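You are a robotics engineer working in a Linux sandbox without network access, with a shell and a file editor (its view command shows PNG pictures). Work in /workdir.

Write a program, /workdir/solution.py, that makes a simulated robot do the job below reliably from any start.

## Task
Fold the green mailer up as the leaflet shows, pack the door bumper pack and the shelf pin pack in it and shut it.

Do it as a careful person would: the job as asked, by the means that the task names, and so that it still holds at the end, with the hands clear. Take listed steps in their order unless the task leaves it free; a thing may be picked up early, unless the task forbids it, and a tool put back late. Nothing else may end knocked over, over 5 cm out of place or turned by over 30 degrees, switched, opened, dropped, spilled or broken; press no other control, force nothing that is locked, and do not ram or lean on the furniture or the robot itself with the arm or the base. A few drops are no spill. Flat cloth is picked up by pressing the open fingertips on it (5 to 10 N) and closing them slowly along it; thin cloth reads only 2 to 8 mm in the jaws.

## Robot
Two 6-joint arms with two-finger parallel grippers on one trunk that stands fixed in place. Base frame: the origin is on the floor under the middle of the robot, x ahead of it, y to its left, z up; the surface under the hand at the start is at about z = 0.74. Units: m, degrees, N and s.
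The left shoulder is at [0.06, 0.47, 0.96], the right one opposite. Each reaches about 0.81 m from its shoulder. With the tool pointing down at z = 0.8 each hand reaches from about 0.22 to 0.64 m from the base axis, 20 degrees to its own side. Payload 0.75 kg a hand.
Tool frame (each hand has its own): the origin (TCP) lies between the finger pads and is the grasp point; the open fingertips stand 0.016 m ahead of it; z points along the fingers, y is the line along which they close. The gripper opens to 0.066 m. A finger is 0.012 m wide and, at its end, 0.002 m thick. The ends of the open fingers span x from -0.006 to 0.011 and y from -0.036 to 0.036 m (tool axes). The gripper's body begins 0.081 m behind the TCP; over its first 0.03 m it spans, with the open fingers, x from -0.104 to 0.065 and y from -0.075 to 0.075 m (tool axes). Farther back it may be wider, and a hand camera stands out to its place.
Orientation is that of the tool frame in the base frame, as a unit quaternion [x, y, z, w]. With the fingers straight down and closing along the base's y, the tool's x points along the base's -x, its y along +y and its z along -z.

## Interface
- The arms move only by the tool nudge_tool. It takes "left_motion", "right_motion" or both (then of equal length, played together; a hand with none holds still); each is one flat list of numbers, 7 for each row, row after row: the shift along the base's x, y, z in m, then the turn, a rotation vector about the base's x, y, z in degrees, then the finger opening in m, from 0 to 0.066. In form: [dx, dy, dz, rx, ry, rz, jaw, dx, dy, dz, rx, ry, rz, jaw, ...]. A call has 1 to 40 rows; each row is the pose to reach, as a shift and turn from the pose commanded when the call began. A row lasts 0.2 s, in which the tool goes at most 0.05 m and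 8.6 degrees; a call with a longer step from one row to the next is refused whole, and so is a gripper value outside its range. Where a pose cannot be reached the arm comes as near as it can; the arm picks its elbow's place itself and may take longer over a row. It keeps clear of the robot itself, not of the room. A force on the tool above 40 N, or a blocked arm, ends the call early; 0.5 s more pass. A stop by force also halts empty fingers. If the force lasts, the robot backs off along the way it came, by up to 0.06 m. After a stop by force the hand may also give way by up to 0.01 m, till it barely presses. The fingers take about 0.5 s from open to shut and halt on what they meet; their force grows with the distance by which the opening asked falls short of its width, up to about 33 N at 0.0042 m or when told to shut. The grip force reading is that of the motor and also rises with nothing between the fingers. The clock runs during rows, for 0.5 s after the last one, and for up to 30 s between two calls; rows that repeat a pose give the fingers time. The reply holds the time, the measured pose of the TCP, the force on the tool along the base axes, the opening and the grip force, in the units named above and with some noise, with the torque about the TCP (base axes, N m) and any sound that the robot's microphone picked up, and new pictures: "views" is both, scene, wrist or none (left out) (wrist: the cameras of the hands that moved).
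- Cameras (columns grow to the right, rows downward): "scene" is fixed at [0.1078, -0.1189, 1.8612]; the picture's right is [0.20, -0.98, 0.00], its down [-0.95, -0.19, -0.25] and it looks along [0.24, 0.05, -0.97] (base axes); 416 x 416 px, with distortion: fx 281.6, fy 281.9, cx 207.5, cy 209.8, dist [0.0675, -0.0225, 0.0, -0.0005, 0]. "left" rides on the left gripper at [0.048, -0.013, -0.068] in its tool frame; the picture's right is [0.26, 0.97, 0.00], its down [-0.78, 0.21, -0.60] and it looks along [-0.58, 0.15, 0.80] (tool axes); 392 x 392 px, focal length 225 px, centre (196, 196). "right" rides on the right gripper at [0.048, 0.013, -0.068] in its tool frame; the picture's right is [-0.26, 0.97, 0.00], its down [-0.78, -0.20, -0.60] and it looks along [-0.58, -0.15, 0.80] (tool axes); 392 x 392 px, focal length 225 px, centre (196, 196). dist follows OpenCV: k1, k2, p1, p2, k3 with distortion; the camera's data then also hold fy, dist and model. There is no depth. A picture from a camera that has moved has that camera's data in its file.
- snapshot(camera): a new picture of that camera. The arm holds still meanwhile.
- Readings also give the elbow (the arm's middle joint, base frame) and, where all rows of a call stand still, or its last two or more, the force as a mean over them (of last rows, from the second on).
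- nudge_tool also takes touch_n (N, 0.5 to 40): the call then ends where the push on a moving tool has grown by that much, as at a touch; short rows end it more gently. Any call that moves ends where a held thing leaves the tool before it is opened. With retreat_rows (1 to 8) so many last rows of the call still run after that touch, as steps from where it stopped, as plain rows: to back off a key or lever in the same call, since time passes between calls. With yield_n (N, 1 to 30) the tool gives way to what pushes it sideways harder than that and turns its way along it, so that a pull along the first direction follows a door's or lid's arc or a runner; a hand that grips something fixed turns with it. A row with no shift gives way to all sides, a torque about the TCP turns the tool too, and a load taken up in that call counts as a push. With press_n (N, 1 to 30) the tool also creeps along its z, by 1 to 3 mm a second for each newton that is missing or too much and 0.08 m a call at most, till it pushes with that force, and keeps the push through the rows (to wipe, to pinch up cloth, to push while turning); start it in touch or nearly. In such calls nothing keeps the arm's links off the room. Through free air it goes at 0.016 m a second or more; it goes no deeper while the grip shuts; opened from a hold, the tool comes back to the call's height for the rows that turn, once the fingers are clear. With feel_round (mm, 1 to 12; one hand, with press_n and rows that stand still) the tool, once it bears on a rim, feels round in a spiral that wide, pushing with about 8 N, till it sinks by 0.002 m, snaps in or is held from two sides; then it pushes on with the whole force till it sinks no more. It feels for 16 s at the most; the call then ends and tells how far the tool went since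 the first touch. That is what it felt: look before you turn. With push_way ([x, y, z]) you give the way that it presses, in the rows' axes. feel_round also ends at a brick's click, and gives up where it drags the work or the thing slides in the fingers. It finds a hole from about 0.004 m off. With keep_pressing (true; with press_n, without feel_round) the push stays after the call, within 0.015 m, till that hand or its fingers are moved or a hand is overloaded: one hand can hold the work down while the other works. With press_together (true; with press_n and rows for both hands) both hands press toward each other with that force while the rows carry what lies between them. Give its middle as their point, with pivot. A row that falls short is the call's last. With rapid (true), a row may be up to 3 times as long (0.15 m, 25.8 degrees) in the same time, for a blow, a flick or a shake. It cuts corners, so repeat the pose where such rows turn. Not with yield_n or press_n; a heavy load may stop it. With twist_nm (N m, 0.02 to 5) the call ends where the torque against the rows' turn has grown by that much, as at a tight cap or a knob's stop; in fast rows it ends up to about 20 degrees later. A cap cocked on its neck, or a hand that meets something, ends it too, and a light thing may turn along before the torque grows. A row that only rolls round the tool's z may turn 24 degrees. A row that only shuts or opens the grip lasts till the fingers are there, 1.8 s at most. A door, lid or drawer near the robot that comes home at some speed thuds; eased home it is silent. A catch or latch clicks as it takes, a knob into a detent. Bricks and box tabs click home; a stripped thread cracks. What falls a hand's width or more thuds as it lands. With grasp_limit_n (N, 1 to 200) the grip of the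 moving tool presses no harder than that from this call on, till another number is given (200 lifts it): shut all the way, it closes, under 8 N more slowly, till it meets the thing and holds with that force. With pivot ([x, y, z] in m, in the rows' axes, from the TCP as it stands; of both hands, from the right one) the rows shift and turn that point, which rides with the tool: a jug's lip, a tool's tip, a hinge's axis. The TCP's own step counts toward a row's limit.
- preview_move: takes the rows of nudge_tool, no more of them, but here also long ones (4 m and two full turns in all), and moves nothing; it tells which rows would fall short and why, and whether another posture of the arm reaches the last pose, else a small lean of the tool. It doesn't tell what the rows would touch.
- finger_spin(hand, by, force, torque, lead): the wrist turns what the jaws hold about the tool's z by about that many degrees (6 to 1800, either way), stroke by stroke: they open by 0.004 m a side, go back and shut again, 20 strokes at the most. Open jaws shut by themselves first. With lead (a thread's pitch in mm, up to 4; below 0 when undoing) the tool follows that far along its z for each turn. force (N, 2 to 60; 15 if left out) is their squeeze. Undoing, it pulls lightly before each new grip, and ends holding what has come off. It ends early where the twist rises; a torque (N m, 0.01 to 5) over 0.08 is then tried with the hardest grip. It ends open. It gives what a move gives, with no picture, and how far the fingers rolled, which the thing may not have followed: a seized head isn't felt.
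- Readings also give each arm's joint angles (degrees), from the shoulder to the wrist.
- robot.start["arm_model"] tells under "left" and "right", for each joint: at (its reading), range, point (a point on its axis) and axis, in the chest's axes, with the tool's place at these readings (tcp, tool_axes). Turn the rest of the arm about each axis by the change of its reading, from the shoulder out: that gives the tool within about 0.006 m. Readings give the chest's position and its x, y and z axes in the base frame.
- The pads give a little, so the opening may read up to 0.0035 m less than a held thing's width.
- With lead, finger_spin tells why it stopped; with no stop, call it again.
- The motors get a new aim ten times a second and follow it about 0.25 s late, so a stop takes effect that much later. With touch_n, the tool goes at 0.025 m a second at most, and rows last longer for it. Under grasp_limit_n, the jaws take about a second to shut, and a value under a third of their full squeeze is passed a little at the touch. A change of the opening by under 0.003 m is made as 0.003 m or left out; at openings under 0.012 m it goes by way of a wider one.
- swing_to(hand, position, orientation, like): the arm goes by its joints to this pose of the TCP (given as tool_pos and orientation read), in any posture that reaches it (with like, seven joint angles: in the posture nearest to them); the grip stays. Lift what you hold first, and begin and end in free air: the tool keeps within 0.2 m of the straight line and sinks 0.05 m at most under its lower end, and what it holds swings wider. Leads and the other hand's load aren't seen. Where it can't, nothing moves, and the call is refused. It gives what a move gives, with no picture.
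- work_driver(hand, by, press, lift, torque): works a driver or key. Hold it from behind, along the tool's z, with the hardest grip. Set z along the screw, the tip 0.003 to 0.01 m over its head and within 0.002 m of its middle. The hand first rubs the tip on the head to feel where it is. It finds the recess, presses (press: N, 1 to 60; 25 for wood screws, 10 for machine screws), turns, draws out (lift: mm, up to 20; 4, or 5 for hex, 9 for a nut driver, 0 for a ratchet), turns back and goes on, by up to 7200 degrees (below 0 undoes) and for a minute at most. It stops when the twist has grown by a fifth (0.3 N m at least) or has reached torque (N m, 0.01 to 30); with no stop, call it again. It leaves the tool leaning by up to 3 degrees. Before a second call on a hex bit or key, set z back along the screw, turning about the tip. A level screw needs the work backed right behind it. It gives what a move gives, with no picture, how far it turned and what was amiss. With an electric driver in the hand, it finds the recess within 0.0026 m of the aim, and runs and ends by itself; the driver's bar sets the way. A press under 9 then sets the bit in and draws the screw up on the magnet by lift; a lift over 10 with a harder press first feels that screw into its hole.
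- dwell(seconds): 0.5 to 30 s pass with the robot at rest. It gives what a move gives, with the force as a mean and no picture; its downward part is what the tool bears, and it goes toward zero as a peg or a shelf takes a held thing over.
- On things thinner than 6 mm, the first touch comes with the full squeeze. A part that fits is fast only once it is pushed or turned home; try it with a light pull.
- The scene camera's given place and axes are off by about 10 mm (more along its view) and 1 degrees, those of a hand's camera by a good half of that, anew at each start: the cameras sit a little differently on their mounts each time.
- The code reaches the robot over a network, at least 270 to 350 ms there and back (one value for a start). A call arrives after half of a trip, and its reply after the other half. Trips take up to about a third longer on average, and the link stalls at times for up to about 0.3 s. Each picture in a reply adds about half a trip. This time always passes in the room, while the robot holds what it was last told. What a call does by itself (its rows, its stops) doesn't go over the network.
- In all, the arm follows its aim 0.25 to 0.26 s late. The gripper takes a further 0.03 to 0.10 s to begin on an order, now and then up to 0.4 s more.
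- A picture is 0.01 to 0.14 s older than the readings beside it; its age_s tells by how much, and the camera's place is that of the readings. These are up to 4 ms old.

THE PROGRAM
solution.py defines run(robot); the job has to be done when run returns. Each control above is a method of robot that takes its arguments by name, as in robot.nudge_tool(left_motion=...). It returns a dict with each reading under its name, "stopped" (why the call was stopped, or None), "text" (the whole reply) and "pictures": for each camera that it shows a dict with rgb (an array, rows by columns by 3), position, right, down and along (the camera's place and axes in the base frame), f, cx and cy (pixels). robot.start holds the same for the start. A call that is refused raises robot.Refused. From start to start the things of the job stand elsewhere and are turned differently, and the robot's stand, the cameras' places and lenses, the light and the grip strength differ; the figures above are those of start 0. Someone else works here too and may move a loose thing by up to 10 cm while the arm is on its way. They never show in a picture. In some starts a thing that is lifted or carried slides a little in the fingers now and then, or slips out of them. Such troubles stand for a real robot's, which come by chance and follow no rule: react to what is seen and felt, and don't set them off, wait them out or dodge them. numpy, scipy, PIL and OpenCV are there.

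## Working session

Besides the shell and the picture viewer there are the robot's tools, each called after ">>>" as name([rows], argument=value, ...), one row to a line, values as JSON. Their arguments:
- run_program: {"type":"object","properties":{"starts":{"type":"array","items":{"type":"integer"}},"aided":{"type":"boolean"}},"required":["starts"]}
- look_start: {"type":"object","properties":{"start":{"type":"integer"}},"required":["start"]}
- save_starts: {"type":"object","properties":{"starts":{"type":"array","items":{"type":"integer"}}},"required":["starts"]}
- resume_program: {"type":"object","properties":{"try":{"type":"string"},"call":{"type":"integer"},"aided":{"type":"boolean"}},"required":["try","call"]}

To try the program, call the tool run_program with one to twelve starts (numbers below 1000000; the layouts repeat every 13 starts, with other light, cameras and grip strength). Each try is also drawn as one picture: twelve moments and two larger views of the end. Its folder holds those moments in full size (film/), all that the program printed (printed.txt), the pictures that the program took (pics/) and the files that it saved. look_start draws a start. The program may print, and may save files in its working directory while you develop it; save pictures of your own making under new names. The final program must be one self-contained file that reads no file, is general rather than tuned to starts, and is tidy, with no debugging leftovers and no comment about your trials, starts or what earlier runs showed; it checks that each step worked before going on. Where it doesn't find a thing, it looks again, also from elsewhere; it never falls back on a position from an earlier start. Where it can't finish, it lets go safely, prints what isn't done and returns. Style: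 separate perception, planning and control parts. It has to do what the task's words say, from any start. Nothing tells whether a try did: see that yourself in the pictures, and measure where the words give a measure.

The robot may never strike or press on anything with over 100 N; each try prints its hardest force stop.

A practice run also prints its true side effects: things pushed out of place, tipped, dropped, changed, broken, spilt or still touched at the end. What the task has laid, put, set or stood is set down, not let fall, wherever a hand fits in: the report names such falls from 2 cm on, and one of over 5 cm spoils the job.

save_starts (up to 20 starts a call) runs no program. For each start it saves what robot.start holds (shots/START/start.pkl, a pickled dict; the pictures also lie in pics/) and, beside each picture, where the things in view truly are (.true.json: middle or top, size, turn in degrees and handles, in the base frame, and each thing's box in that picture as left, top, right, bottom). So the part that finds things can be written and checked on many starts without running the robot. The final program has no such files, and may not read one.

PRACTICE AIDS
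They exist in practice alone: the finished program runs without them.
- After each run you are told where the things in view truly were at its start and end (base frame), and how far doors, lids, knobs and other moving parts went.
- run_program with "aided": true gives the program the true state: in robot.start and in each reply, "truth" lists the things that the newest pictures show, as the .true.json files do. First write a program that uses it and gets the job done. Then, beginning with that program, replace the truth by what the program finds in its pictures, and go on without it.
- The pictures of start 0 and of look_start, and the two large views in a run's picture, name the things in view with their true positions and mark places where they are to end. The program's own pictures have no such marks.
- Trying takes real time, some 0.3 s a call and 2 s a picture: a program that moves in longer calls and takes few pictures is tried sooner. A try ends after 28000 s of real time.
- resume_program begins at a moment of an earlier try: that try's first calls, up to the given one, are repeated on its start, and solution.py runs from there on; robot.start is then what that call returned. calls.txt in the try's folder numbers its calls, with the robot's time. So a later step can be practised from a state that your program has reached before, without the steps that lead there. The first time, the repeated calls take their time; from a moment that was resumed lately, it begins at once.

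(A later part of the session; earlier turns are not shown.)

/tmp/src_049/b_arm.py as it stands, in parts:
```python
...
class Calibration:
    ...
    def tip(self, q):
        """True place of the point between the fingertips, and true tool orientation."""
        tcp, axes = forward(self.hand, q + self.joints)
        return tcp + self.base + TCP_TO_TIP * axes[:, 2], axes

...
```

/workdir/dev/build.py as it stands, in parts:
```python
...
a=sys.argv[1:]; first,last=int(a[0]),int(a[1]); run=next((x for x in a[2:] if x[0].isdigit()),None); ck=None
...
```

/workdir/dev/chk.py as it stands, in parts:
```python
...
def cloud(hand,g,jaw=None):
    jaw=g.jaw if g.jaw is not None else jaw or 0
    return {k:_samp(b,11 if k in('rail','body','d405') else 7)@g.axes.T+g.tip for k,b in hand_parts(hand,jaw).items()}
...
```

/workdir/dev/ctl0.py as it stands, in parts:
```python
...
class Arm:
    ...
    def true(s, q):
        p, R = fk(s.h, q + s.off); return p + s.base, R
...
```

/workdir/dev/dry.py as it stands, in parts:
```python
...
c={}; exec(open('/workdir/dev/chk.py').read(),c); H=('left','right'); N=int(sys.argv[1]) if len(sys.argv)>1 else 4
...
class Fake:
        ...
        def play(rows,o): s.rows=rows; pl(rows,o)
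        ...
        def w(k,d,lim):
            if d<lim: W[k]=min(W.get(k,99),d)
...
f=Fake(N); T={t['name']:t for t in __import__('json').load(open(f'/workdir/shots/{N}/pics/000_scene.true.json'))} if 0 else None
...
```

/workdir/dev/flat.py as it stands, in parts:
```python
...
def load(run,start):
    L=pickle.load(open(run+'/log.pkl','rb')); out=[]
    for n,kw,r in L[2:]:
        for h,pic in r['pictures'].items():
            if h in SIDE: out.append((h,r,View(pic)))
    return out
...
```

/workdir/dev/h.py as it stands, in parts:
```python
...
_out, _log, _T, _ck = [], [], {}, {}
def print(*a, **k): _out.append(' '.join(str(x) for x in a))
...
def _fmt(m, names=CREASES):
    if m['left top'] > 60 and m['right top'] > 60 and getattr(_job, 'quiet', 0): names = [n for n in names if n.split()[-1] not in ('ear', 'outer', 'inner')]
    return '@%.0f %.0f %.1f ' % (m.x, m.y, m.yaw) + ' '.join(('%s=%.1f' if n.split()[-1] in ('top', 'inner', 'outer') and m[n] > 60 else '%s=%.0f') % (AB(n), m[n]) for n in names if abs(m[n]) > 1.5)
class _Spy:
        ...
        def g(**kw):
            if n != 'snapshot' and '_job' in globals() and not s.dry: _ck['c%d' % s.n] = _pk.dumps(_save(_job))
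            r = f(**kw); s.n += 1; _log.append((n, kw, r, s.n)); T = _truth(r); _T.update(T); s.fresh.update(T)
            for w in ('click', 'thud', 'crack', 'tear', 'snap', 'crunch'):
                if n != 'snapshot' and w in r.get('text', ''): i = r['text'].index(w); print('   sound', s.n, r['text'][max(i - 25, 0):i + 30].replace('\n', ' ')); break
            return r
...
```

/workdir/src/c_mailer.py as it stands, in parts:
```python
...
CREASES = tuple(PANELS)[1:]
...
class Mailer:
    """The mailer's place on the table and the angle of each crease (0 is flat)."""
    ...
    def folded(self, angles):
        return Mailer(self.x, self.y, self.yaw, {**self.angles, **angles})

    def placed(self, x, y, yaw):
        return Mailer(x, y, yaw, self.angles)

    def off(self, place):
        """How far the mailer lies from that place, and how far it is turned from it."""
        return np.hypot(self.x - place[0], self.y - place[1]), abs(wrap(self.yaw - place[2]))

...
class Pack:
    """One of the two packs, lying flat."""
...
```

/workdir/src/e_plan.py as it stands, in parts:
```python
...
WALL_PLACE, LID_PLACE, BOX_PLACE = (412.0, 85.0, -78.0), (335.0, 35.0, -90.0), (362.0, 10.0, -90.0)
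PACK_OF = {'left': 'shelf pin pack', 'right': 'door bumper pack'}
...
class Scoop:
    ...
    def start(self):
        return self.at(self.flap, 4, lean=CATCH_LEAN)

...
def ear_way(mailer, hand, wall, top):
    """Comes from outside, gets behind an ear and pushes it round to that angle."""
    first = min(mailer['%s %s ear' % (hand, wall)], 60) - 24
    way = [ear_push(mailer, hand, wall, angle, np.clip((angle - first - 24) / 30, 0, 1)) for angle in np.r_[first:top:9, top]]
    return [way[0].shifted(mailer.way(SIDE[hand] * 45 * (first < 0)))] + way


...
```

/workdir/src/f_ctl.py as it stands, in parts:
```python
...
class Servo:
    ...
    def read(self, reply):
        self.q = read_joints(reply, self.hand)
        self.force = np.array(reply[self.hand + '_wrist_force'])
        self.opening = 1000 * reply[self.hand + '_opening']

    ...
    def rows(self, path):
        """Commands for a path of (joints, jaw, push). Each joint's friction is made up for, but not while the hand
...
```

```bash
cd /workdir && cat dev/h.py dev/dry.py dev/build.py dev/chk.py dev/out.sh dev/e22.py dev/pics.py dev/tr.py
```

```text
# ---- development harness
import pickle as _pk, builtins as _bi, traceback as _tb, base64 as _b64, zlib as _zl
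np.set_printoptions(precision=1, suppress=True, linewidth=200)
TN = lambda n: n + ' wall' if n.split()[-1] in ('front', 'back', 'outer', 'inner') else n.replace('tuck', 'tuck flap').replace('top', 'wall top').replace('wing', 'lid wing')
AB = lambda n: ''.join(w[0] for w in n.split()) if ' ' in n else n
_out, _log, _T, _ck = [], [], {}, {}
def print(*a, **k): _out.append(' '.join(str(x) for x in a))
def _truth(r): return {t['name'].replace('green mailer ', ''): t for t in r.get('truth') or []}
def _fmt(m, names=CREASES):
    if m['left top'] > 60 and m['right top'] > 60 and getattr(_job, 'quiet', 0): names = [n for n in names if n.split()[-1] not in ('ear', 'outer', 'inner')]
    return '@%.0f %.0f %.1f ' % (m.x, m.y, m.yaw) + ' '.join(('%s=%.1f' if n.split()[-1] in ('top', 'inner', 'outer') and m[n] > 60 else '%s=%.0f') % (AB(n), m[n]) for n in names if abs(m[n]) > 1.5)
class _Spy:
    def __init__(s, robot):
        s._r = robot; s.start = robot.start; s.Refused = robot.Refused; s.n = 0; s.dry = getattr(robot, 'dry', None) is True; s.fresh = {}
        _log.append(('start', {}, robot.start, 0)); _T.update(_truth(robot.start))
    def __getattr__(s, n):
        f = getattr(s._r, n)
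        def g(**kw):
            if n != 'snapshot' and '_job' in globals() and not s.dry: _ck['c%d' % s.n] = _pk.dumps(_save(_job))
            r = f(**kw); s.n += 1; _log.append((n, kw, r, s.n)); T = _truth(r); _T.update(T); s.fresh.update(T)
            for w in ('click', 'thud', 'crack', 'tear', 'snap', 'crunch'):
                if n != 'snapshot' and w in r.get('text', ''): i = r['text'].index(w); print('   sound', s.n, r['text'][max(i - 25, 0):i + 30].replace('\n', ' ')); break
            return r
        return g
def _true_mailer(m, T):
    if 'green mailer' not in _T: return m
    t = _T['green mailer']; m = m.placed(1e3 * t['centre'][0], 1e3 * t['centre'][1], t['yaw']).folded({n: T[TN(n)]['now'] for n in CREASES if TN(n) in T})
    ks = [n for n in ('front', 'back', 'left outer', 'right outer') if TN(n) in T]
    if ks: m = m.placed(*least_squares(lambda p: np.r_[np.concatenate([m.placed(*p).frame(n).origin[:2] - 1e3 * np.array(T[TN(n)]['pivot'][:2]) for n in ks]), p[0] - m.x, p[1] - m.y, p[2] - m.yaw], [m.x, m.y, m.yaw]).x)
    a, b = getattr(_job, 'gauge', ((0, 0, 0), (0, 0, 0))); p = about(Z, b[2] - a[2])[:2, :2] @ (m.x - a[0], m.y - a[1])
    return m.placed(p[0] + b[0], p[1] + b[1], m.yaw + b[2] - a[2])
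def _note(s, tag, hand=None, cams=None):
    r = s.hands.robot
    if r.dry: return
    r.fresh = {}
    for c in cams or ([hand] if hand else ['scene']): r.snapshot(camera=c)
    m = _true_mailer(s.mailer, r.fresh) if _T else s.mailer; M = np.array([m.right, m.back, Z]); tilt = r.fresh.get('green mailer', {}).get('tilt')
    print(r.n, tag, _fmt(m, [n for n in CREASES if TN(n) in r.fresh]), 'TILT%d' % tilt if tilt else '', *([] if hand is None else ['| miss', M @ s.hands[hand].miss(), 'F', M @ s.hands[hand].force, 'op %.1f' % s.hands[hand].opening]))
Job.note = _note
_track = track; _looks = []
def track(views, cals, mailer, *a, **k):
    r = _job.hands.robot
    if r.dry: return mailer, dict.fromkeys(CREASES, 1.0)
    _looks.append(dict(n=r.n, nv=len(views), m=(mailer.x, mailer.y, mailer.yaw, mailer.angles), a=a, k=k, cal={h: c.values for h, c in cals.items()}, q=[v.q for v in views]))
    if _T:
        t = _true_mailer(mailer, _T); _looks[-1]['true'] = (t.x, t.y, t.yaw, t.angles)
    if TRUE_EYES and _T:
        print(r.n, 'TRUE', _fmt(t)); return t, dict.fromkeys(CREASES, 1.0)
    m, d = _track(views, cals, mailer, *a, **k)
    if _T: print(r.n, 'SEEN', _fmt(m), '| err %.1f %.1f %.1f' % (m.x - t.x, m.y - t.y, m.yaw - t.yaw), ' '.join('%s%+.0f' % (AB(n), m[n] - t[n]) for n in CREASES if abs(m[n] - t[n]) > (1.5 if n in ('front', 'back') else 3.5)))
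    else: print(r.n, 'SEEN', _fmt(m))
    return m, d
_find_pack = find_pack
def find_pack(name, views, cals, *a, **k):
    p = _find_pack(name, views, cals, *a, **k); t = _T.get(name)
    if t and len(views) < 3: print(_job.hands.robot.n, 'PACK', name[:5], 'true', np.round(1e3 * np.array(t['centre'])), t['yaw'], t.get('tilt'), 'seen', p and (np.round(p.foot[:2]), round(p.yaw)))
    return p
def _save(j):
    S = {h: {**j.hands[h].__dict__, 'calibration': j.hands[h].calibration.values} for h in HANDS}; m = j.mailer
    return dict(n=j.hands.robot.n, S=S, m=m and (m.x, m.y, m.yaw, m.angles), P={k: p and (*p.foot[:2], p.yaw, p.foot[2]) for k, p in j.packs.items()}, T=dict(_T),
                X={k: v for k, v in j.__dict__.items() if k not in ('hands', 'mailer', 'packs')})
def _load(j, c):
    for h in HANDS: j.hands[h].__dict__.update(c['S'][h]); j.hands[h].calibration = Calibration(h, c['S'][h]['calibration'])
    j.mailer = c['m'] and Mailer(*c['m']); j.packs = {k: p and Pack(k, *p) for k, p in c['P'].items()}; j.hands.robot.n = c['n']; _T.update(c['T']); j.__dict__.update(c['X'])
def run(robot):
    global _job
    spy = _Spy(robot); c = CHECKPOINT and _pk.loads(_zl.decompress(_b64.b64decode(CHECKPOINT)))
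    if c and 'left_tool_pos' not in spy.start:
        spy.start = dict(spy.start)
        for h in HANDS: spy.start.update({h + '_joint angles': np.insert(np.degrees(c['S'][h]['q']), 2, 0), h + '_tool_pos': forward(h, c['S'][h]['q'])[0] / 1e3, h + '_wrist_force': [0, 0, 0], h + '_opening': 0})
    try:
        j = _job = Job(spy)
        if c: _load(j, c)
        if spy.dry: robot.attach(j)
        steps = j.steps(); i = FIRST
        for i, (name, step) in list(enumerate(steps))[FIRST:LAST + 1]:
            _ck[i] = _pk.dumps(_save(j)); print('== step', i, name, 'call', spy.n, 't %.0f' % j.hands.reply.get('time', 0))
            j.quiet = i > 9; step()
            if i == 0 and _T and not spy.dry: t = _true_mailer(j.mailer, _truth(spy.start)); j.gauge = (t.x, t.y, t.yaw), (j.mailer.x, j.mailer.y, j.mailer.yaw)
            if i == 0 and not spy.dry: print('cal', *[j.hands[h].calibration.values for h in HANDS], 'scatter', j.scatter, _fmt(j.mailer), [(p.foot[:2], round(p.yaw)) for p in j.packs.values() if p])
        _ck[i + 1] = _pk.dumps(_save(j)); print('== end call', spy.n, 't %.0f' % j.hands.reply.get('time', 0))
    except BaseException:
        t = _tb.format_exc(); print(" < ".join(l.strip().split("line ")[-1] for l in t.splitlines() if l.strip().startswith("File"))[-300:], t.splitlines()[-1])
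    finally:
        if not spy.dry:
            _pk.dump(_log, open('log.pkl', 'wb')); _pk.dump(_ck, open('ck.pkl', 'wb')); _pk.dump(_looks, open('looks.pkl', 'wb')); open('out.txt', 'w').write('\n'.join(_out) + '\n')
# dry run: a robot with play that checks the rows and the clearances; eyes return what is expected
import sys,pickle,numpy as np
from scipy.spatial import cKDTree
from scipy.spatial.transform import Rotation as Rot
g={}; exec(compile(open('/workdir/solution.py').read(),'solution.py','exec'),g)
c={}; exec(open('/workdir/dev/chk.py').read(),c); H=('left','right'); N=int(sys.argv[1]) if len(sys.argv)>1 else 4
SK={}
def skin(h,jaw):
    k=(h,round(jaw/4)*4)
    if k not in SK:
        out,names=[],[]
        for n,b in c['hand_parts'](h,k[1]).items():
            m=7 if n in('rail','body','d405','fing+','fing-') else 3; t=np.linspace(0,1,m); e=sum((x.ravel()%1==0)*1 for x in np.meshgrid(t,t,t)); P=c['_samp'](b,m)[e>=2]; out.append(P); names+=[n.strip('+-')]*len(P)
        SK[k]=np.vstack(out),np.array(names)
    return SK[k]
class Fake:
    class Refused(Exception): pass
    dry=True
    def __init__(s,n):
        s.start=pickle.load(open(f'/workdir/shots/{n}/start.pkl','rb')); s.r=dict(s.start); s.n=0
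    def attach(s,j):
        s.goal={}; pl=j.hands._play
        def play(rows,o): s.rows=rows; pl(rows,o)
        j.hands._play=play
        s.j=j; s.q={h:j.hands[h].q for h in H}; s.p={}; s.R={}; s.jaw={h:j.hands[h].jaw for h in H}
        for h in H: s.p[h],s.R[h]=j.hands[h].command; s.put(h)
        s.off={h:j.hands[h].model[12:].copy() for h in H}
    def put(s,h):
        q=s.q[h]; p,R=g['forward'](h,q); s.r[h+'_tool_pos']=list(p/1e3); s.r[h+'_joint angles']=list(np.insert(np.degrees(q),2,0)); s.r[h+'_opening']=s.jaw[h]/1e3
    def check(s,W):
        P={}; m=s.j.mailer; m=getattr(s.j,'shape',None) or m
        def w(k,d,lim):
            if d<lim: W[k]=min(W.get(k,99),d)
        for h in H:
            tip,R=s.j.hands[h].calibration.tip(s.goal[h]); S,nm=skin(h,s.jaw[h]); A=P[h]=S@R.T+tip; hi=~np.isin(nm,['tip','fing'])
            w(h[0]+'/table',A[hi,2].min()-740,10); w(h[0]+'/PLATE',np.hypot(np.maximum(A[:,0]-160,0),np.maximum(A[:,2]-830,0)).min(),24)
            z=A[:,1]<-40
            if z.any(): w(h[0]+'/LEAFLET',(520+.5*(A[z,2]-740)-A[z,0]).min(),0)
            w(h[0]+'/elbow',np.degrees(s.q[h][2]),28); w(h[0]+'/roll',180-np.degrees(np.abs(s.q[h][[3,5]]).max()),20)
            if m is not None and A[:,2].min()<1010:
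                for n in g['PANELS']:
                    if n=='base' or m.corners(n)[:,2].max()<748: continue
                    d=c['pdist'](m,n,A); i=np.where(hi,d-6,d).argmin(); w('%s.%s/%s'%(h[0],nm[i],g['AB'](n)),d[i],10 if hi[i] else 3)
        w('HANDS',cKDTree(P['left']).query(P['right'],distance_upper_bound=60)[0].min(),30)
    def nudge_tool(s,**kw):
        s.r=dict(s.r); s.n+=1; D=np.radians([.17,.72,.43,.25,.2,.2]); M={h:np.array(kw[h+'_motion']).reshape(-1,7) for h in H if h+'_motion' in kw}; W={}; end={}
        for h,m in M.items():
            mm=np.r_[np.zeros((1,7)),m]; dd=np.linalg.norm(np.diff(mm[:,:3],axis=0),axis=1).max(); assert dd<=.05,dd; assert 0<=m[:,6].min() and m[:,6].max()<=.066,m[:,6]
            rr=Rot.from_rotvec(mm[:,3:6],degrees=True); a=np.degrees((rr[1:]*rr[:-1].inv()).magnitude()).max(); assert a<=8.6,a
        for i in range(len(m)):
            for h,m in M.items():
                p=s.p[h]+1e3*m[i,:3]; R=Rot.from_rotvec(m[i,3:6],degrees=True).as_matrix()@s.R[h]; end[h]=p,R
                q=g['inverse'](h,p+s.off[h][:3],R@g['turn'](s.off[h][3:]),s.q[h]); q=q+g['weight_sag'](h,q); sv=s.j.hands[h]
                s.q[h]=np.clip(s.q[h],q-D,q+D); s.jaw[h]=1e3*m[i,6]
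            for h in H: s.goal[h]=s.rows[h][i][1] if h in M else s.j.hands[h].aim
            if i%2==0 or i==len(m)-1: s.check(W)
        for h in M:
            s.p[h],s.R[h]=end[h]; s.put(h)
            if s.jaw[h]==0 and kw.get('grasp_limit_n',200)<200: s.held=h
            if s.jaw[h]>0 and getattr(s,'held',0)==h: s.held=None
            if getattr(s,'held',0)==h: s.r[h+'_opening']=(44 if h=='left' else 49)/1e3
        if W and set(W)!=getattr(s,'W',0):
            s.W=set(W)
            import traceback; fr=[f for f in traceback.extract_stack() if f.filename=='solution.py' and (hasattr(g['Job'],f.name) or f.name=='_exp')]
            g['print']('  ',s.n,'>'.join(f.name for f in fr),fr[-1].line[:50] if fr[-1].line else '','::',' '.join('%s %.0f'%kv for kv in W.items()))
        s.r['time']+=.2*len(m)+.9; s.r['text']=''; s.r['stopped']=None
        return s.r
    def snapshot(s,camera): return s.start
    def dwell(s,seconds): s.r['time']+=seconds; return s.r
f=Fake(N); T={t['name']:t for t in __import__('json').load(open(f'/workdir/shots/{N}/pics/000_scene.true.json'))} if 0 else None
g['View']=lambda *a:None
g['find_blank']=lambda *a:g['Mailer'](*c['TP'][N])
g['calibrate']=lambda v,m:({h:g['Calibration'](h) for h in H},m,0,0)
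g['find_pack']=lambda name,*a,**k:f.j.packs.get(name) or g['Pack'](name,*((400,-295,30) if name[0]=='d' else (365,353,100)))
def fake_track(views,cals,m,unknown=(),drift=4):
    for grp in unknown:
        m=m.folded({n:(10 if n.split()[-1] in('top','inner') else 20) for n in grp if abs(m[n])<1 and n not in ('back','lid') and 'outer' not in n})
    return m,dict.fromkeys(g['CREASES'],1.)
g['track']=fake_track
g['run'](f); print('\n'.join(l[-420:] if 'File' in l else l[:210] for l in g['_out'])); print('dry',f.n,'calls',round(f.r['time']),'s')
# build.py FIRST LAST [run folder with checkpoint] [true] [x=extra.py]
import sys,glob,pickle,zlib,base64
a=sys.argv[1:]; first,last=int(a[0]),int(a[1]); run=next((x for x in a[2:] if x[0].isdigit()),None); ck=None
if run:
    run=glob.glob('/workdir/runs/%s*'%run)[0]; raw=pickle.load(open(run+'/ck.pkl','rb'))[next((x for x in a[2:] if x[0]=='c' and x[1:].isdigit()),first)]; ck=base64.b64encode(zlib.compress(raw)).decode(); print('resume',run.split('/')[-1],'call',pickle.loads(raw)['n'])
src=''.join(open(f).read() for f in sorted(glob.glob('/workdir/src/[a-g]_*.py')))
ex=''.join(open(x[2:]).read() for x in a if x.startswith('x='))
open('/workdir/solution.py','w').write(src+'\nFIRST, LAST, TRUE_EYES, CHECKPOINT = %r\n'%((first,last,'true' in a,ck),)+open('/workdir/dev/h.py').read()+ex)
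# offline clearance checker and wire-frame drawing
import glob
for f in sorted(glob.glob('/workdir/src/[a-f]_*.py')): exec(compile(open(f).read(), f, 'exec'))
np.set_printoptions(precision=1, suppress=True, linewidth=200)
def _box(x0,x1,y0,y1,z0,z1): return np.array([[x,y,z] for z in (z0,z1) for x,y in ((x0,y0),(x1,y0),(x1,y1),(x0,y1))],float)
def hand_parts(hand,jaw):
    P={}
    for s,n in ((1,'+'),(-1,'-')):
        j=jaw/2
        def sec(z):
            t=-z/68; return [[x,s*y,z] for x,y in ((-6-26*t,j+4*t),(6+16*t,j+4*t),(6+16*t,j+2+24*t),(-6-26*t,j+2+24*t))]
        P['tip'+n]=np.array(sec(0)+sec(-15)); P['fing'+n]=np.array(sec(-15)+sec(-68)); P['carr'+n]=_box(-25,15,s*(j+4),s*(j+24),-68,-97)
    y=13*SIDE[hand]
    P['rail']=_box(-30,12,-76,76,-97,-121); P['cam']=_box(30,62,y-13,y+13,-86,-111); P['d405']=_box(-104,-30,-21,21,-111,-156); P['body']=_box(-35,28,-32,32,-121,-235)
    return P
def _samp(b,n=7):
    t=np.linspace(0,1,n); a,c,d=[g.ravel()[:,None] for g in np.meshgrid(t,t,t)]
    f=lambda q:(q[0]*(1-a)+q[1]*a)*(1-c)+(q[3]*(1-a)+q[2]*a)*c
    return f(b[:4])*(1-d)+f(b[4:])*d
def cloud(hand,g,jaw=None):
    jaw=g.jaw if g.jaw is not None else jaw or 0
    return {k:_samp(b,11 if k in('rail','body','d405') else 7)@g.axes.T+g.tip for k,b in hand_parts(hand,jaw).items()}
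def pdist(m,name,P):
    f=m.frame(name); o=PANELS[name].outline; d=P-f.origin; q=np.c_[d@f.out,d@f.along]; w=d@f.normal
    a=o; b=np.roll(o,-1,0); e=b-a; t=np.clip(((q[:,None]-a)*e).sum(2)/(e*e).sum(1),0,1); ed=np.linalg.norm(q[:,None]-a-t[...,None]*e,axis=2).min(1)
    with np.errstate(all='ignore'):
        ins=(((a[:,1]>q[:,1:])!=(b[:,1]>q[:,1:]))&(q[:,:1]<a[:,0]+(q[:,1:]-a[:,1])*e[:,0]/e[:,1])).sum(1)%2==1
    return np.hypot(np.where(ins,0,ed),w)-1.5
def clear(m,hand,g,other=None,lim=10,jaw=None,tag='',skip=()):
    C=cloud(hand,g,jaw); out=[]
    for k,P in C.items():
        for n in PANELS:
            if n in skip or (k.startswith('tip') and n=='base'): continue
            d=pdist(m,n,P).min()
            if d<lim and not k.startswith('tip') and not (k.startswith('fing') and d>3): out.append('%s/%s %.0f'%(k,n,d))
        if not k.startswith(('tip','fing')) and P[:,2].min()-740<lim+3: out.append('%s/table %.0f'%(k,P[:,2].min()-740))
        d=np.hypot(np.maximum(P[:,0]-160,0),np.maximum(P[:,2]-830,0)).min()
        if d<26: out.append('%s/PLATE %.0f'%(k,d))
        z=(P[:,1]<-40)&(P[:,0]>520+.5*(P[:,2]-740))
        if z.any(): out.append(k+'/LEAFLET')
    if other is not None:
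        from scipy.spatial import cKDTree
        O=cloud(OTHER[hand],other); T=cKDTree(np.vstack(list(O.values()))); d,k=min((T.query(P)[0].min(),k) for k,P in C.items())
        if d<45: out.append('%s/OTHER %.0f'%(k,d))
    q=inverse(hand,g.tip-16*g.axes[:,2],g.axes); reach=np.linalg.norm(g.tip-215.4*g.axes[:,2]-SHOULDER[hand])
    ok=q is not None and (q>JOINT_LOW).all() and (q<JOINT_HIGH).all()
    print(tag,hand[0],'r%.0f'%reach,'' if ok else 'UNREACHABLE',None if q is None else np.degrees(q).round().astype(int),'; '.join(out))
def draw(items,path='v/d.png',s=.9,cols=2):
    """items: (mailer,{hand:goal}); each gets a view from the front and one from the left side"""
    ims=[]
    for m,hs in items:
        row=[]
        for ax in (np.array([m.right,-Z]),np.array([m.back,-Z]),np.array([m.right,-m.back])):
            W,H=int(480*s),int(330*s); im=np.full((H,W,3),255,'u1'); c=m.at(0,30 if ax[0]@m.back>.5 or ax[1]@Z==0 else 0,140)
            pr=lambda P:np.round((P-c)@ax.T*s+[W/2,H/2]).astype('i4')
            for n in PANELS: cv2.polylines(im,[pr(m.corners(n))],True,(0,150,0),1,cv2.LINE_AA)
            for h,g in hs.items():
                for b in hand_parts(h,g.jaw or 0).values(): cv2.polylines(im,[cv2.convexHull(pr(b@g.axes.T+g.tip))],True,(200,0,0) if h=='left' else (0,0,200),1,cv2.LINE_AA)
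            row.append(im)
        ims.append(np.hstack(row))
    cv2.imwrite(path,np.vstack(ims))
import pickle,time
TP=pickle.load(open('/workdir/dev/truepose.pkl','rb'))
def logviews(run):
    """[(call number, hand, View, truth)] of a run's log"""
    L=pickle.load(open(run+'/log.pkl','rb')); out=[]; q={}
    for i,(n,kw,r) in enumerate(L):
        for h in HANDS:
            if h+'_tool_pos' in r: q[h]=read_joints(r,h)
        for h,p in (r.get('pictures') or {}).items():
            if h in HANDS:
                v=View(p,h,q[h]); v.rgb=p['rgb']; v.call=i; v.truth=r.get('truth'); out.append(v)
    return out
def overlay(v,cam,m):
    c=np.zeros((784,784),'u1'); paint_mailer(c,cam,m); c=c[::2,::2]; e=cv2.morphologyEx(c,cv2.MORPH_GRADIENT,square(2))>0
    im=v.rgb[...,::-1].copy(); im[v.clear<.5]//=2; im[e]=(255,0,255); return im[::-1,::-1]
def sheet(ims,cols=4,sc=.85,path='v/m.png'):
    ims=list(ims)
    while len(ims)%cols: ims.append(np.zeros_like(ims[0]))
    cv2.imwrite(path,cv2.resize(np.vstack([np.hstack(ims[r:r+cols]) for r in range(0,len(ims),cols)]),None,fx=sc,fy=sc,interpolation=cv2.INTER_AREA))
cd /workdir; N=${1:-$(ls runs | tail -1 | cut -c1-3)}; for r in runs/${N}*; do echo $r; grep -v '^cal' $r/out.txt | cut -c1-${2:-200} | tr -s ' '; done

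def _exp(s):
    hands = s.hands; P, Q = (405, 70, -80), (345, 15, -90)
    def up(hand, d): return DOWN
    variants = [('out22', lambda h, d: leaning(outward(h), 22, -X), 0, 8), ('upright', up, 0, 8), ('open', up, 66, 8),
                ('leanx', lambda h, d: leaning(X * np.sign(d[0]), 12, -X), 0, 8), ('up15', up, 0, 15)]
    for name, axes, jaw, N in variants:
        for place in (Q, P):
            m0 = s.mailer; route = [m0] + [m0.placed(*r) for r in between([(m0.x, m0.y, m0.yaw), place], 8)]
            ways = {}
            for h in HANDS:
                spots = [m.at(128 * SIDE[h], 0, CARD) for m in route]; d = unit(spots[-1] - spots[0])
                ways[h] = [Goal(p, axes(h, d), jaw, N * (0.55 * d - Z) if i else None) for i, p in enumerate(spots)]
            hands.press({h: w[0] for h, w in ways.items()}, N)
            t0 = {h: hands[h].now()[0] for h in HANDS}; f0 = [hands[h].force[2] for h in HANDS]
            hands.move({h: w[1:] for h, w in ways.items()}, 8)
            t1 = {h: hands[h].now()[0] for h in HANDS}; f1 = [hands[h].force for h in HANDS]; miss = [hands[h].miss() for h in HANDS]
            hands.withdraw(HANDS, 60 * Z)
            if hands.robot.dry: s.mailer = route[-1]; continue
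            hands.robot.snapshot(camera='scene'); m1 = s.mailer = _true_mailer(m0, _T)
            slip = [np.linalg.norm(((t1[h] - t0[h]) - (m1.at(128 * SIDE[h]) - m0.at(128 * SIDE[h])))[:2]) for h in HANDS]
            print(name, _fmt(m1), 'moved', np.array([np.linalg.norm(t1[h] - t0[h]) for h in HANDS]), 'slip', np.array(slip), 'Fz0', f0, 'F', *f1, 'miss', *miss)
Job.steps = lambda s: [('x', lambda: _exp(s))] * 20
# pics.py RUN n[:cam] ... [s=scale] [c=cols] [z=half width of the crop round the fingertips]
import sys
exec(open('/workdir/dev/chk.py').read())
run=glob.glob('/workdir/runs/%s*'%sys.argv[1])[0]; L=pickle.load(open(run+'/log.pkl','rb')); o=dict(a.split('=') for a in sys.argv[2:] if '=' in a); ims=[]
for a in sys.argv[2:]:
    if '=' in a: continue
    for n,kw,r,i in L:
        if i==int(a):
            for h,p in r['pictures'].items():
                im=p['rgb'][...,::-1]; im=im if h=='scene' else im[::-1,::-1]; z=int(o.get('z',0))
                if h=='scene': im=im[110:290,110:290] if 'full' not in o else im
                elif z: im=im[196-z:196+z,196-z:196+z]
                im=cv2.resize(im,(392,392),interpolation=cv2.INTER_CUBIC); cv2.putText(im,'%d %s'%(i,h),(3,14),0,.5,(0,0,255),1); ims.append(im)
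sheet(ims,int(o.get('c',min(4,len(ims)))),float(o.get('s',.8)))
# tr.py RUN hand from to : true tip and force after each call, in the mailer frame
import sys
exec(open('/workdir/dev/chk.py').read())
run=glob.glob('/workdir/runs/%s*'%sys.argv[1])[0]; L=pickle.load(open(run+'/log.pkl','rb')); K=pickle.load(open(run+'/looks.pkl','rb')); CK=pickle.load(open(run+'/ck.pkl','rb'))
a,b=int(sys.argv[3]),int(sys.argv[4]); k=min(K,key=lambda k:abs(k['n']-a)); m=Mailer(*k.get('true',k['m'])); M=np.array([m.right,m.back,Z])
for n,kw,r,i in L:
    if a<=i<=b and n!='snapshot':
        o=[i,n[:5],len(next(iter(kw.values())))//7 if n=='nudge_tool' else '']
        for h in ([sys.argv[2]] if sys.argv[2] in HANDS else HANDS):
            c=Calibration(h,k['cal'][h]); t,R=c.tip(read_joints(r,h)); o+=[h[0],M@(t-m.at()),'F',M@r[h+'_wrist_force'],'op %.1f'%(1e3*r[h+'_opening'])]
            if 'c%d'%i in CK: S=pickle.loads(CK['c%d'%i])['S'][h]; o+=['aim',M@(c.tip(S['aim'])[0]-m.at())]
        print(' '.join(' '.join(map(str,o)).split()))
```

```bash
cd /workdir && cp -r src /tmp/src_ctx10a && python3 - <<'E'
s=open('dev/h.py').read()
s=s.replace("if r.dry: return mailer, dict.fromkeys(CREASES, 1.0)","if r.dry: return mailer, 0.1")
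s=s.replace("q=[v.q for v in views]))","q=[v.q for v in views]))\n    _ck['fingers'] = _job.unhidden")
s=s.replace("return t, dict.fromkeys(CREASES, 1.0)","return t, 0.1")
s=s.replace("""if _T: print(r.n, 'SEEN', _fmt(m), '| err""","""if _T: print(r.n, 'S%d' % len(views), _fmt(m), '| mf%.2f' % d, 'e""")
s=s.replace("'e %.1f","'e%.1f")
s=s.replace("else: print(r.n, 'SEEN', _fmt(m))","else: print(r.n, 'S%d' % len(views), _fmt(m), '| mf%.2f' % d)")
s=s.replace("P={k: p and (*p.foot[:2], p.yaw, p.foot[2]) for k, p in j.packs.items()}, T=dict(_T),","P={k: p and (*p.foot[:2], p.yaw, p.foot[2]) for k, p in j.packs.items()}, T=dict(_T), clicks=j.hands.clicks,")
s=s.replace("X={k: v for k, v in j.__dict__.items() if k not in ('hands', 'mailer', 'packs')})","X={k: v for k, v in j.__dict__.items() if k not in ('hands', 'mailer', 'packs', 'unhidden')})")
s=s.replace("j.packs = {k: p and Pack(k, *p) for k, p in c['P'].items()};","j.packs = {k: p and Pack(PACK_OF[k], *p) for k, p in c['P'].items()}; j.hands.clicks = c['clicks']; j.unhidden = c['U'];")
s=s.replace("j.quiet = i > 9","j.quiet = i > 8")
s=s.replace("_pk.dump(_log, open('log.pkl', 'wb'));","_ck['fingers'] = _job.unhidden; _pk.dump(_log, open('log.pkl', 'wb'));")
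s=s.replace("    _ck['fingers'] = _job.unhidden\n","")
open('dev/h.py','w').write(s)
s=open('dev/build.py').read()
s=s.replace("raw=pickle.load(open(run+'/ck.pkl','rb'))[next((x for x in a[2:] if x[0]=='c' and x[1:].isdigit()),first)];","CK=pickle.load(open(run+'/ck.pkl','rb')); raw=pickle.dumps({**pickle.loads(CK[next((x for x in a[2:] if x[0]=='c' and x[1:].isdigit()),first)]),'U':CK['fingers']});")
open('dev/build.py','w').write(s)
s=open('dev/dry.py').read()
s=s.replace("def play(rows,o): s.rows=rows; pl(rows,o)","def play(rows,o): s.rows=rows; return pl(rows,o)")
s=s.replace("""            if s.jaw[h]==0 and kw.get('grasp_limit_n',200)<200: s.held=h
""","""            if s.jaw[h]==0: s.r[h+'_opening']=.0018
            if s.jaw[h]==0 and kw.get('grasp_limit_n',200)==12: s.held=h
""")
s=s.replace("""s.r['text']=''; s.r['stopped']=None""","""s.r['text']=''; s.r['stopped']=None; s.r['heard']='click, click' if kw.get('grasp_limit_n')==9 else ''""")
i=s.index("g['View']=lambda")
s=s[:i]+'''class V:
    def __init__(s,p,h,q): s.hand=h; s.clear=1
g['View']=V; g['beside_fingers']=lambda v:1
o=dict(a.split('=') for a in sys.argv[2:] if '=' in a); OFF=np.array(eval(o.get('off','0,0,0')),float)
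g['find_blank']=lambda *a:g['Mailer'](*c['TP'][N])
g['calibrate']=lambda v,m:({h:g['Calibration'](h) for h in H},m,np.zeros(14))
import json
T={t['name']:t for k in ('scene','left','right') for t in (lambda d:d if isinstance(d,list) else d.get('things',[]))(json.load(open(f'/workdir/shots/{N}/pics/000_{k}.true.json')))}
PK={n:g['Pack'](n,1e3*T[n]['centre'][0],1e3*T[n]['centre'][1],T[n]['yaw']) for n in g['PACK_OF'].values()}
g['find_pack']=lambda name,*a,**k:PK[name]
pd=g['Job'].put_down
def put_down(s,hand,goal,play):
    pd(s,hand,goal,play); n=g['PACK_OF'][hand]; x=goal.axes[:,0]; PK[n]=g['Pack'](n,*goal.tip[:2],np.degrees(np.arctan2(x[1],x[0])))
g['Job'].put_down=put_down
def fake_track(views,cals,m,choices=(),drift=15):
    if len(views)==1: return m.folded({n:20 for ch in choices for n in ch[0]}),.1
    for P in (g['WALL_PLACE'],g['LID_PLACE'],g['BOX_PLACE']):
        if max(m.off(P))<1e-6: m=m.placed(*(P+OFF))
    return m,.1
g['track']=fake_track
g['run'](f); print('\\n'.join(l[-420:] if 'File' in l else l[:int(o.get('w',210))] for l in g['_out'] if not ('q' in o and l.startswith('  ') and not any(w in l for w in ('PLATE','LEAFLET','HANDS','elbow','roll','table'))))); print('dry',f.n,'calls',round(f.r['time']),'s')
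'''
open('dev/dry.py','w').write(s)
E
head -c 600 shots/4/pics/000_scene.true.json; echo; python3 dev/build.py 0 12; time python3 dev/dry.py 4
```

```text
{"time_s": 0.0, "things": [{"name": "green mailer", "centre": [0.334, 0.038, 0.741], "size": [0.206, 0.128, 0.003], "yaw": -94.0, "tilt": 0, "foot_top_z": [0.74, 0.743], "box": [165, 196, 229, 241]}, {"name": "door bumper pack", "centre": [0.454, -0.21, 0.749], "size": [0.09, 0.05, 0.018], "yaw": 110.0, "tilt": 0, "foot_top_z": [0.74, 0.758], "box": [259, 173, 286, 192]}, {"name": "green mailer inside", "top": [0.338, 0.038, 0.743], "size": [0.162, 0.101], "yaw": -94.0}, {"name": "shelf pin pack", "centre": [0.48, 0.357, 0.749], "size": [0.075, 0.045, 0.018], "yaw": -172.0, "tilt": 0, "foot_to
== step 0 find the mailer call 0 t 0
== step 1 clear the packs away call 30 t 77
== step 2 bring the blank within reach call 60 t 149
   41 place_blank>bring_to>achieve>drag hands.move(ways, 12) :: r/LEAFLET -13
== step 3 fold the front wall call 70 t 178
Backing off, as a finger does not bear where it should
   52 front_wall>achieve>let_go hands.back_off(hand, hands[hand].jaw if hand == se :: l/table 7
Backing off, as a finger does not bear where it should
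Backing off, as a finger does not bear where it should
Backing off, as a finger does not bear where it should
1714, in run < 1392, in front_wall < 1172, in achieve Trouble: it did not work in 4 tries
dry 100 calls 325 s
real	0m2.767s
user	0m2.755s
sys	0m0.087s
```

```bash
cd /workdir && python3 - <<'E'
import json,pickle
TP=pickle.load(open('dev/truepose.pkl','rb'))
for N in range(13):
    T={t['name']:t for k in ('scene','left','right') for t in json.load(open(f'shots/{N}/pics/000_{k}.true.json'))['things']}
    o=[]
    for n,t in T.items():
        if 'mailer' in n: continue
        o.append('%s %s %s y%s t%s z%s'%(n[:12],[round(1e3*v) for v in t.get('centre',t.get('top'))[:2]],[round(1e3*v) for v in t['size']] if 'pack' not in n else '',t.get('yaw'),t.get('tilt'),t.get('foot_top_z') if 'pack' not in n else ''))
    print(N,[round(v) for v in TP[N]],' | '.join(o).replace('  ',' '))
E
```

```text
0 [355, 28, -66] door bumper [400, -295] y178.0 t0 z | shelf pin pa [365, 353] y111.0 t0 z
1 [271, 39, -101] door bumper [370, -211] y131.0 t0 z | shelf pin pa [575, 235] y-8.0 t0 z
2 [391, 169, -59] door bumper [458, -232] y-157.0 t0 z | shelf pin pa [522, 496] y164.0 t0 z
3 [320, -81, -81] door bumper [381, -388] y30.0 t0 z | shelf pin pa [485, 216] y-20.0 t0 z
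4 [334, 38, -94] door bumper [454, -210] y110.0 t0 z | shelf pin pa [480, 357] y-172.0 t0 z
5 [369, 166, -81] door bumper [478, -191] y8.0 t0 z | shelf pin pa [604, 399] y-91.0 t0 z
6 [291, -11, -106] door bumper [417, -334] y32.0 t0 z | shelf pin pa [580, 253] y-43.0 t0 z
7 [292, 19, -62] door bumper [235, -256] y-99.0 t0 z | shelf pin pa [267, 354] y-77.0 t0 z
8 [278, -66, -101] door bumper [350, -409] y-67.0 t0 z | shelf pin pa [407, 286] y27.0 t0 z
9 [320, 9, -112] door bumper [571, -246] y-29.0 t0 z | shelf pin pa [293, 286] y86.0 t0 z
10 [310, 55, -121] door bumper [472, -249] y162.0 t0 z | shelf pin pa [410, 408] y9.0 t0 z
11 [310, 31, -73] door bumper [371, -308] y-1.0 t0 z | shelf pin pa [350, 303] y130.0 t0 z
12 [407, -4, -32] door bumper [409, -289] y160.0 t0 z | shelf pin pa [522, 384] y-52.0 t0 z
```

View /workdir/start0/pics/000_scene.png

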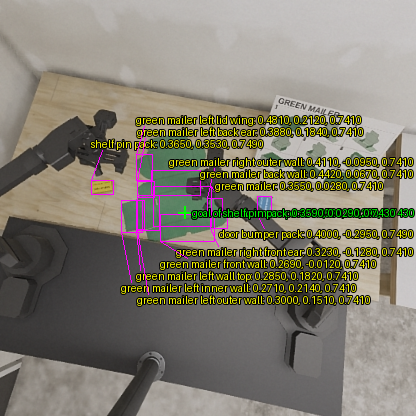

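```bash
cd /workdir && cat > /tmp/lf.py <<'E'
import pickle,numpy as np,cv2
ims=[]
for N in range(13):
    s=pickle.load(open(f'shots/{N}/start.pkl','rb')); p=s['pictures']['scene']
    xs,ys=np.meshgrid(np.arange(900,400,-2.5),np.arange(100,-600,-2.5),indexing='ij')
    P=np.dstack([xs,ys,np.full_like(xs,740)])/1e3-np.array(p['position']); L=P@np.c_[p['right'],p['down'],p['along']]
    u,v=L[...,0]/L[...,2],L[...,1]/L[...,2]; r2=u*u+v*v; d=p.get('dist',[0]*5); k=1+d[0]*r2+d[1]*r2*r2
    im=cv2.remap(p['rgb'][...,::-1],(u*k*p['f']+p['cx']).astype('f4'),(v*k*p['f']+p['cy']).astype('f4'),cv2.INTER_CUBIC)
    for x in (500,600,700): cv2.line(im,(0,int((900-x)/2.5)),(279,int((900-x)/2.5)),(0,0,255),1)
    for y in (0,-100,-200,-300,-400): cv2.line(im,(int((100-y)/2.5),0),(int((100-y)/2.5),199),(255,0,0),1)
    cv2.putText(im,str(N),(3,14),0,.5,(0,0,0),2); ims.append(im)
ims+=[np.zeros_like(im)]*3
cv2.imwrite('v/m.png',np.vstack([np.hstack(ims[i:i+4]) for i in range(0,16,4)]))
E
python3 /tmp/lf.py
```

```text
(no output)
```

View /workdir/v/m.png

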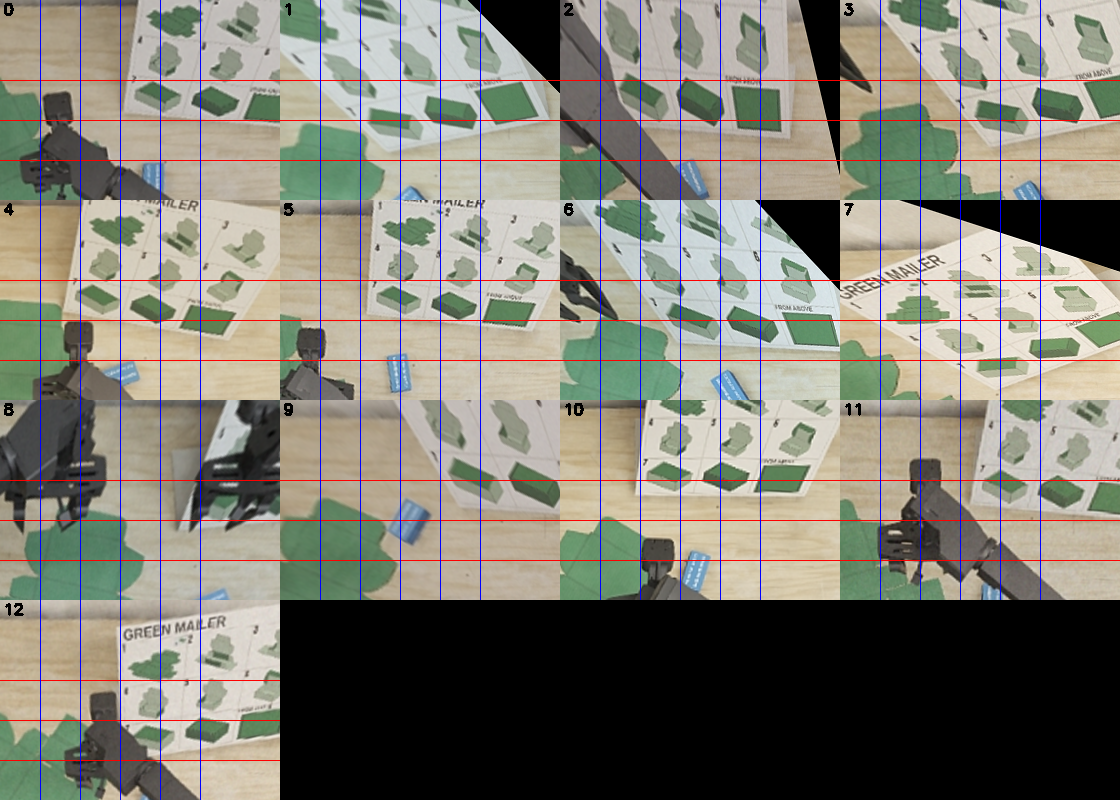

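```bash
cd /workdir && python3 - <<'E'
s=open('dev/dry.py').read()
s=s.replace("""            z=A[:,1]<-40
            if z.any(): w(h[0]+'/LEAFLET',(520+.5*(A[z,2]-740)-A[z,0]).min(),0)
""","""            for y0,x0 in ((-40,575),(-120,500)):
                z=A[:,1]<y0
                if z.any(): w(h[0]+'/LEAFLET',(x0+.45*(A[z,2]-740)-A[z,0]).min(),0)
""")
s=s.replace("s.jaw[h]=1e3*m[i,6]\n","s.jaw[h]=1e3*m[i,6]\n                if s.rows[h][i][4].any(): s.q[h]=s.rows[h][i][1]\n")
open('dev/dry.py','w').write(s)
E
time python3 dev/dry.py 4
```

```text
== step 0 find the mailer call 0 t 0
== step 1 clear the packs away call 30 t 77
== step 2 bring the blank within reach call 60 t 149
== step 3 fold the front wall call 70 t 177
   52 front_wall>achieve>raise_front hands.move({'right': way}, 7) :: r.tip/front -1
== step 4 fold the back wall call 87 t 229
   61 back_wall>achieve>raise_back>bring_to>achieve>carry hands.move({hand: [Goal(jaw=0)] + [Goal()] * 3}) :: l.tip/front -1
   73 back_wall>achieve>raise_back>take_wing hands.move({'left': scoop.under(40) + [scoop.bendi :: l.tip/lw -1 l.fing/lw -1
   74 back_wall>achieve>raise_back>take_wing hands.withdraw(['right'], 30 * Z) :: l.tip/lw 2
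   78 back_wall>achieve>raise_back>take_wing>hold self.hands.press({hand: holding(self.mailer, *pose :: l.tip/lw 2 r.rail/front 8
   79 back_wall>achieve>raise_back hands.move({'left': [crank(mailer, 'left', *stage) :: r.rail/front 8
== step 5 fold the ears in call 129 t 366
   96 ears>achieve>push_ears>bring_to>achieve>carry hands.move({hand: [Goal(jaw=0)] + [Goal()] * 3}) :: l.tip/front -1
   97 ears>achieve>push_ears>bring_to>achieve>carry hands.move({hand: [wall_pinch(mailer, hand).shifte :: l.fing/front -1 l.tip/front -1
   98 ears>achieve>push_ears>bring_to>achieve>carry hands.move({hand: [wall_pinch(self.mailer, hand).s :: l.tip/front -1
   108 ears>achieve>push_ears hands.move({hand: way}, 9) :: l.fing/lbe -1 l.tip/lbe -0 l.d405/lw 1
   109 ears>achieve>push_ears hands.move({hand: [ear_push(self.mailer, hand, wal :: l.d405/lw 1
   114 ears>achieve>push_ears hands.move({hand: way}, 9) :: l.tip/lfe -1 l.fing/lfe -1 l.fing/lbe 2
   125 ears>achieve>push_ears hands.approach({hand: way[0]}, 90) :: r/LEAFLET -7
   127 ears>achieve>push_ears hands.move({hand: way}, 9) :: r/LEAFLET -18 r.fing/rbe -1 r.tip/rbe -0 r.d405/rw 1
   128 ears>achieve>push_ears hands.move({hand: [ear_push(self.mailer, hand, wal :: r.d405/rw 1
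   133 ears>achieve>push_ears hands.move({hand: way}, 9) :: r.tip/rfe -1 r.fing/rfe -1 r.fing/rbe 2
== step 6 fold the outer side walls call 185 t 558
   147 outer_walls>achieve>raise_side hands.move({hand: scoop.under(36) + way}, 9) :: l.tip/li -0
   161 outer_walls>achieve>raise_side hands.move({hand: scoop.under(36) + way}, 9) :: r.tip/ri -0
== step 7 lock the right side wall call 221 t 668
   175 side>achieve>lock_side hands.move({hand: way}, 8) :: r.tip/ri -1 r.fing/ri 2 r.carr/ri 6 r.rail/ri 8
   176 side>achieve>lock_side hands.move({hand: way}, 8) :: r.rail/ri 7
   177 side>achieve>lock_side hands.withdraw([holder], 90 * Z) :: HANDS 27
   182 side>achieve>lock_side>press_ear self.hands.move({hand: [ear_press(self.mailer, han :: l.tip/lbe -1
   183 side>achieve>lock_side hands.move({hand: squeeze}, 8) :: l.tip/lbe -1 r.tip/rfe -1 r.tip/rbe -1
   186 side>achieve>lock_side hands.withdraw(HANDS, 90 * Z) :: l.tip/lbe -1
== step 8 lock the left side wall call 244 t 746
   196 side>achieve>lock_side hands.move({hand: way}, 8) :: l.tip/li -1 l.fing/li 2 l.carr/li 6 l.rail/li 8
   197 side>achieve>lock_side hands.move({hand: way}, 8) :: l.rail/li 7 HANDS 29
   198 side>achieve>lock_side hands.move({hand: squeeze}, 8) :: HANDS 28 l.tip/lfe -1 l.tip/lbe -1
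   199 side>achieve>lock_side hands.move({hand: [Goal(push=-force * Z), Goal(squ :: l.tip/lfe -1 l.tip/lbe -1
   202 side>achieve>look>views_from self.hands.travel(goals) :: HANDS 30
== step 9 fold the tuck flap call 262 t 806
   213 tuck>achieve>bend_tuck hands.move({'left': [tuck_pinch(mailer, 'left', st :: l.tip/tuck -1
   214 tuck>achieve>bend_tuck hands.move({'left': [tuck_pinch(mailer, 'left', an :: l.tip/tuck -1 l.fing/tuck 1 l.fing/lw 0 l.carr/lw -1
   215 tuck>achieve>bend_tuck hands.move({'left': [tuck_pinch(mailer, 'left', re :: l.fing/lw -1 l.carr/lw 0
== step 10 fold the wings call 280 t 871
   228 wings>achieve>bend_wing hands.move({hand: way}, 8) :: l.tip/lw -1 l.tip/lid -0 l.carr/lw 7 l.cam/lw 6
   229 wings>achieve>bend_wing hands.move({hand: [wing_push(mailer, hand, angle,  :: l.cam/lw 9
   242 wings>achieve>bend_wing hands.move({hand: way}, 8) :: r.tip/rw -1 r.tip/lid 1 r.carr/rw 4
   243 wings>achieve>bend_wing hands.move({hand: [wing_push(mailer, hand, angle,  :: r.carr/rw 8
== step 11 put the packs in call 315 t 993
   272 pack>achieve>put_down hands.move({hand: [goal, Goal(), Goal(jaw=min(hand :: r.carr/rt 9 r.carr/ri 9
== step 12 shut the lid call 356 t 1083
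   278 shut>achieve>close_lid hands.press({'right': wall_press(mailer)}, 10) :: r.tip/front -0
   283 shut>achieve>close_lid hands.move({'left': [first] + grip((lid - 3, tuck, :: r.tip/front -0 l.tip/lid -1 l.tip/tuck -1 l.fing/lw -1 l.fing/lid -1
   284 shut>achieve>close_lid hands.withdraw(['right'], mailer.way(110, -10, 70) :: l.fing/lw 0 r.tip/front -0
   285 shut>achieve>close_lid hands.travel({'right': viewing('right', mailer.at( :: l.fing/lw 0
   286 shut>achieve>close_lid hands.move({'left': grip(*pair)}, 8) :: l.fing/lw 1 l.carr/lw 7
   289 shut>achieve>close_lid hands.move({'left': grip(stages[-1], (72, 112, 25) :: l.tip/front 2
== end call 381 t 1172
dry 293 calls 1172 s
real	0m24.032s
user	0m23.832s
sys	0m0.069s
```

```bash
cd /workdir && cat > /tmp/t1.py <<'E'
exec(open('dev/chk.py').read())
m=Mailer(*BOX_PLACE,{'front':88,'back':86,'lid':-37,'left back ear':-25,'right back ear':-25,'right front ear':-26})
for i,g in enumerate(ear_way(m,'right','back',150)):
    if i%4==0 or i<3:
        C=cloud('right',g); o=[]
        for k,P in C.items():
            z=P[:,1]<-120
            if z.any():
                d=500+.45*(P[z,2]-740)-P[z,0]
                if d.min()<15: o.append('%s %.0f %s'%(k,d.min(),P[z][d.argmin()].round()))
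        print(i,g.tip,o)
# leaflet lean from the scene pictures
import pickle
E
python3 /tmp/t1.py; python3 - <<'E'
import pickle,cv2,numpy as np
ims=[]
for N in (1,3,7,12):
    s=pickle.load(open(f'/workdir/shots/{N}/start.pkl','rb')); im=s['pictures']['scene']['rgb'][...,::-1]; ims.append(im)
cv2.imwrite('/workdir/v/m.png',np.vstack([np.hstack(ims[:2]),np.hstack(ims[2:])]))
E
```

```text
0 [ 465.8 -162.   754.8] ['rail -12 [ 528. -270.  776.]', 'd405 -18 [ 567. -228.  849.]']
1 [ 465.8 -117.   754.8] ['rail -12 [ 528. -225.  776.]', 'd405 -18 [ 567. -183.  849.]']
2 [ 461.1 -122.7  755.1] ['rail -7 [ 523. -231.  777.]', 'd405 -13 [ 563. -188.  850.]']
4 [ 449.3 -131.6  755.9] ['rail 5 [ 512. -240.  777.]', 'd405 -1 [ 551. -197.  851.]']
8 [ 420.6 -136.7  757.9] []
12 [ 394.4 -123.9  759.7] []
16 [380.7 -98.2 760.7] []
20 [384.7 -69.2 760.4] []
24 [399.4 -51.7 759.4] []
```

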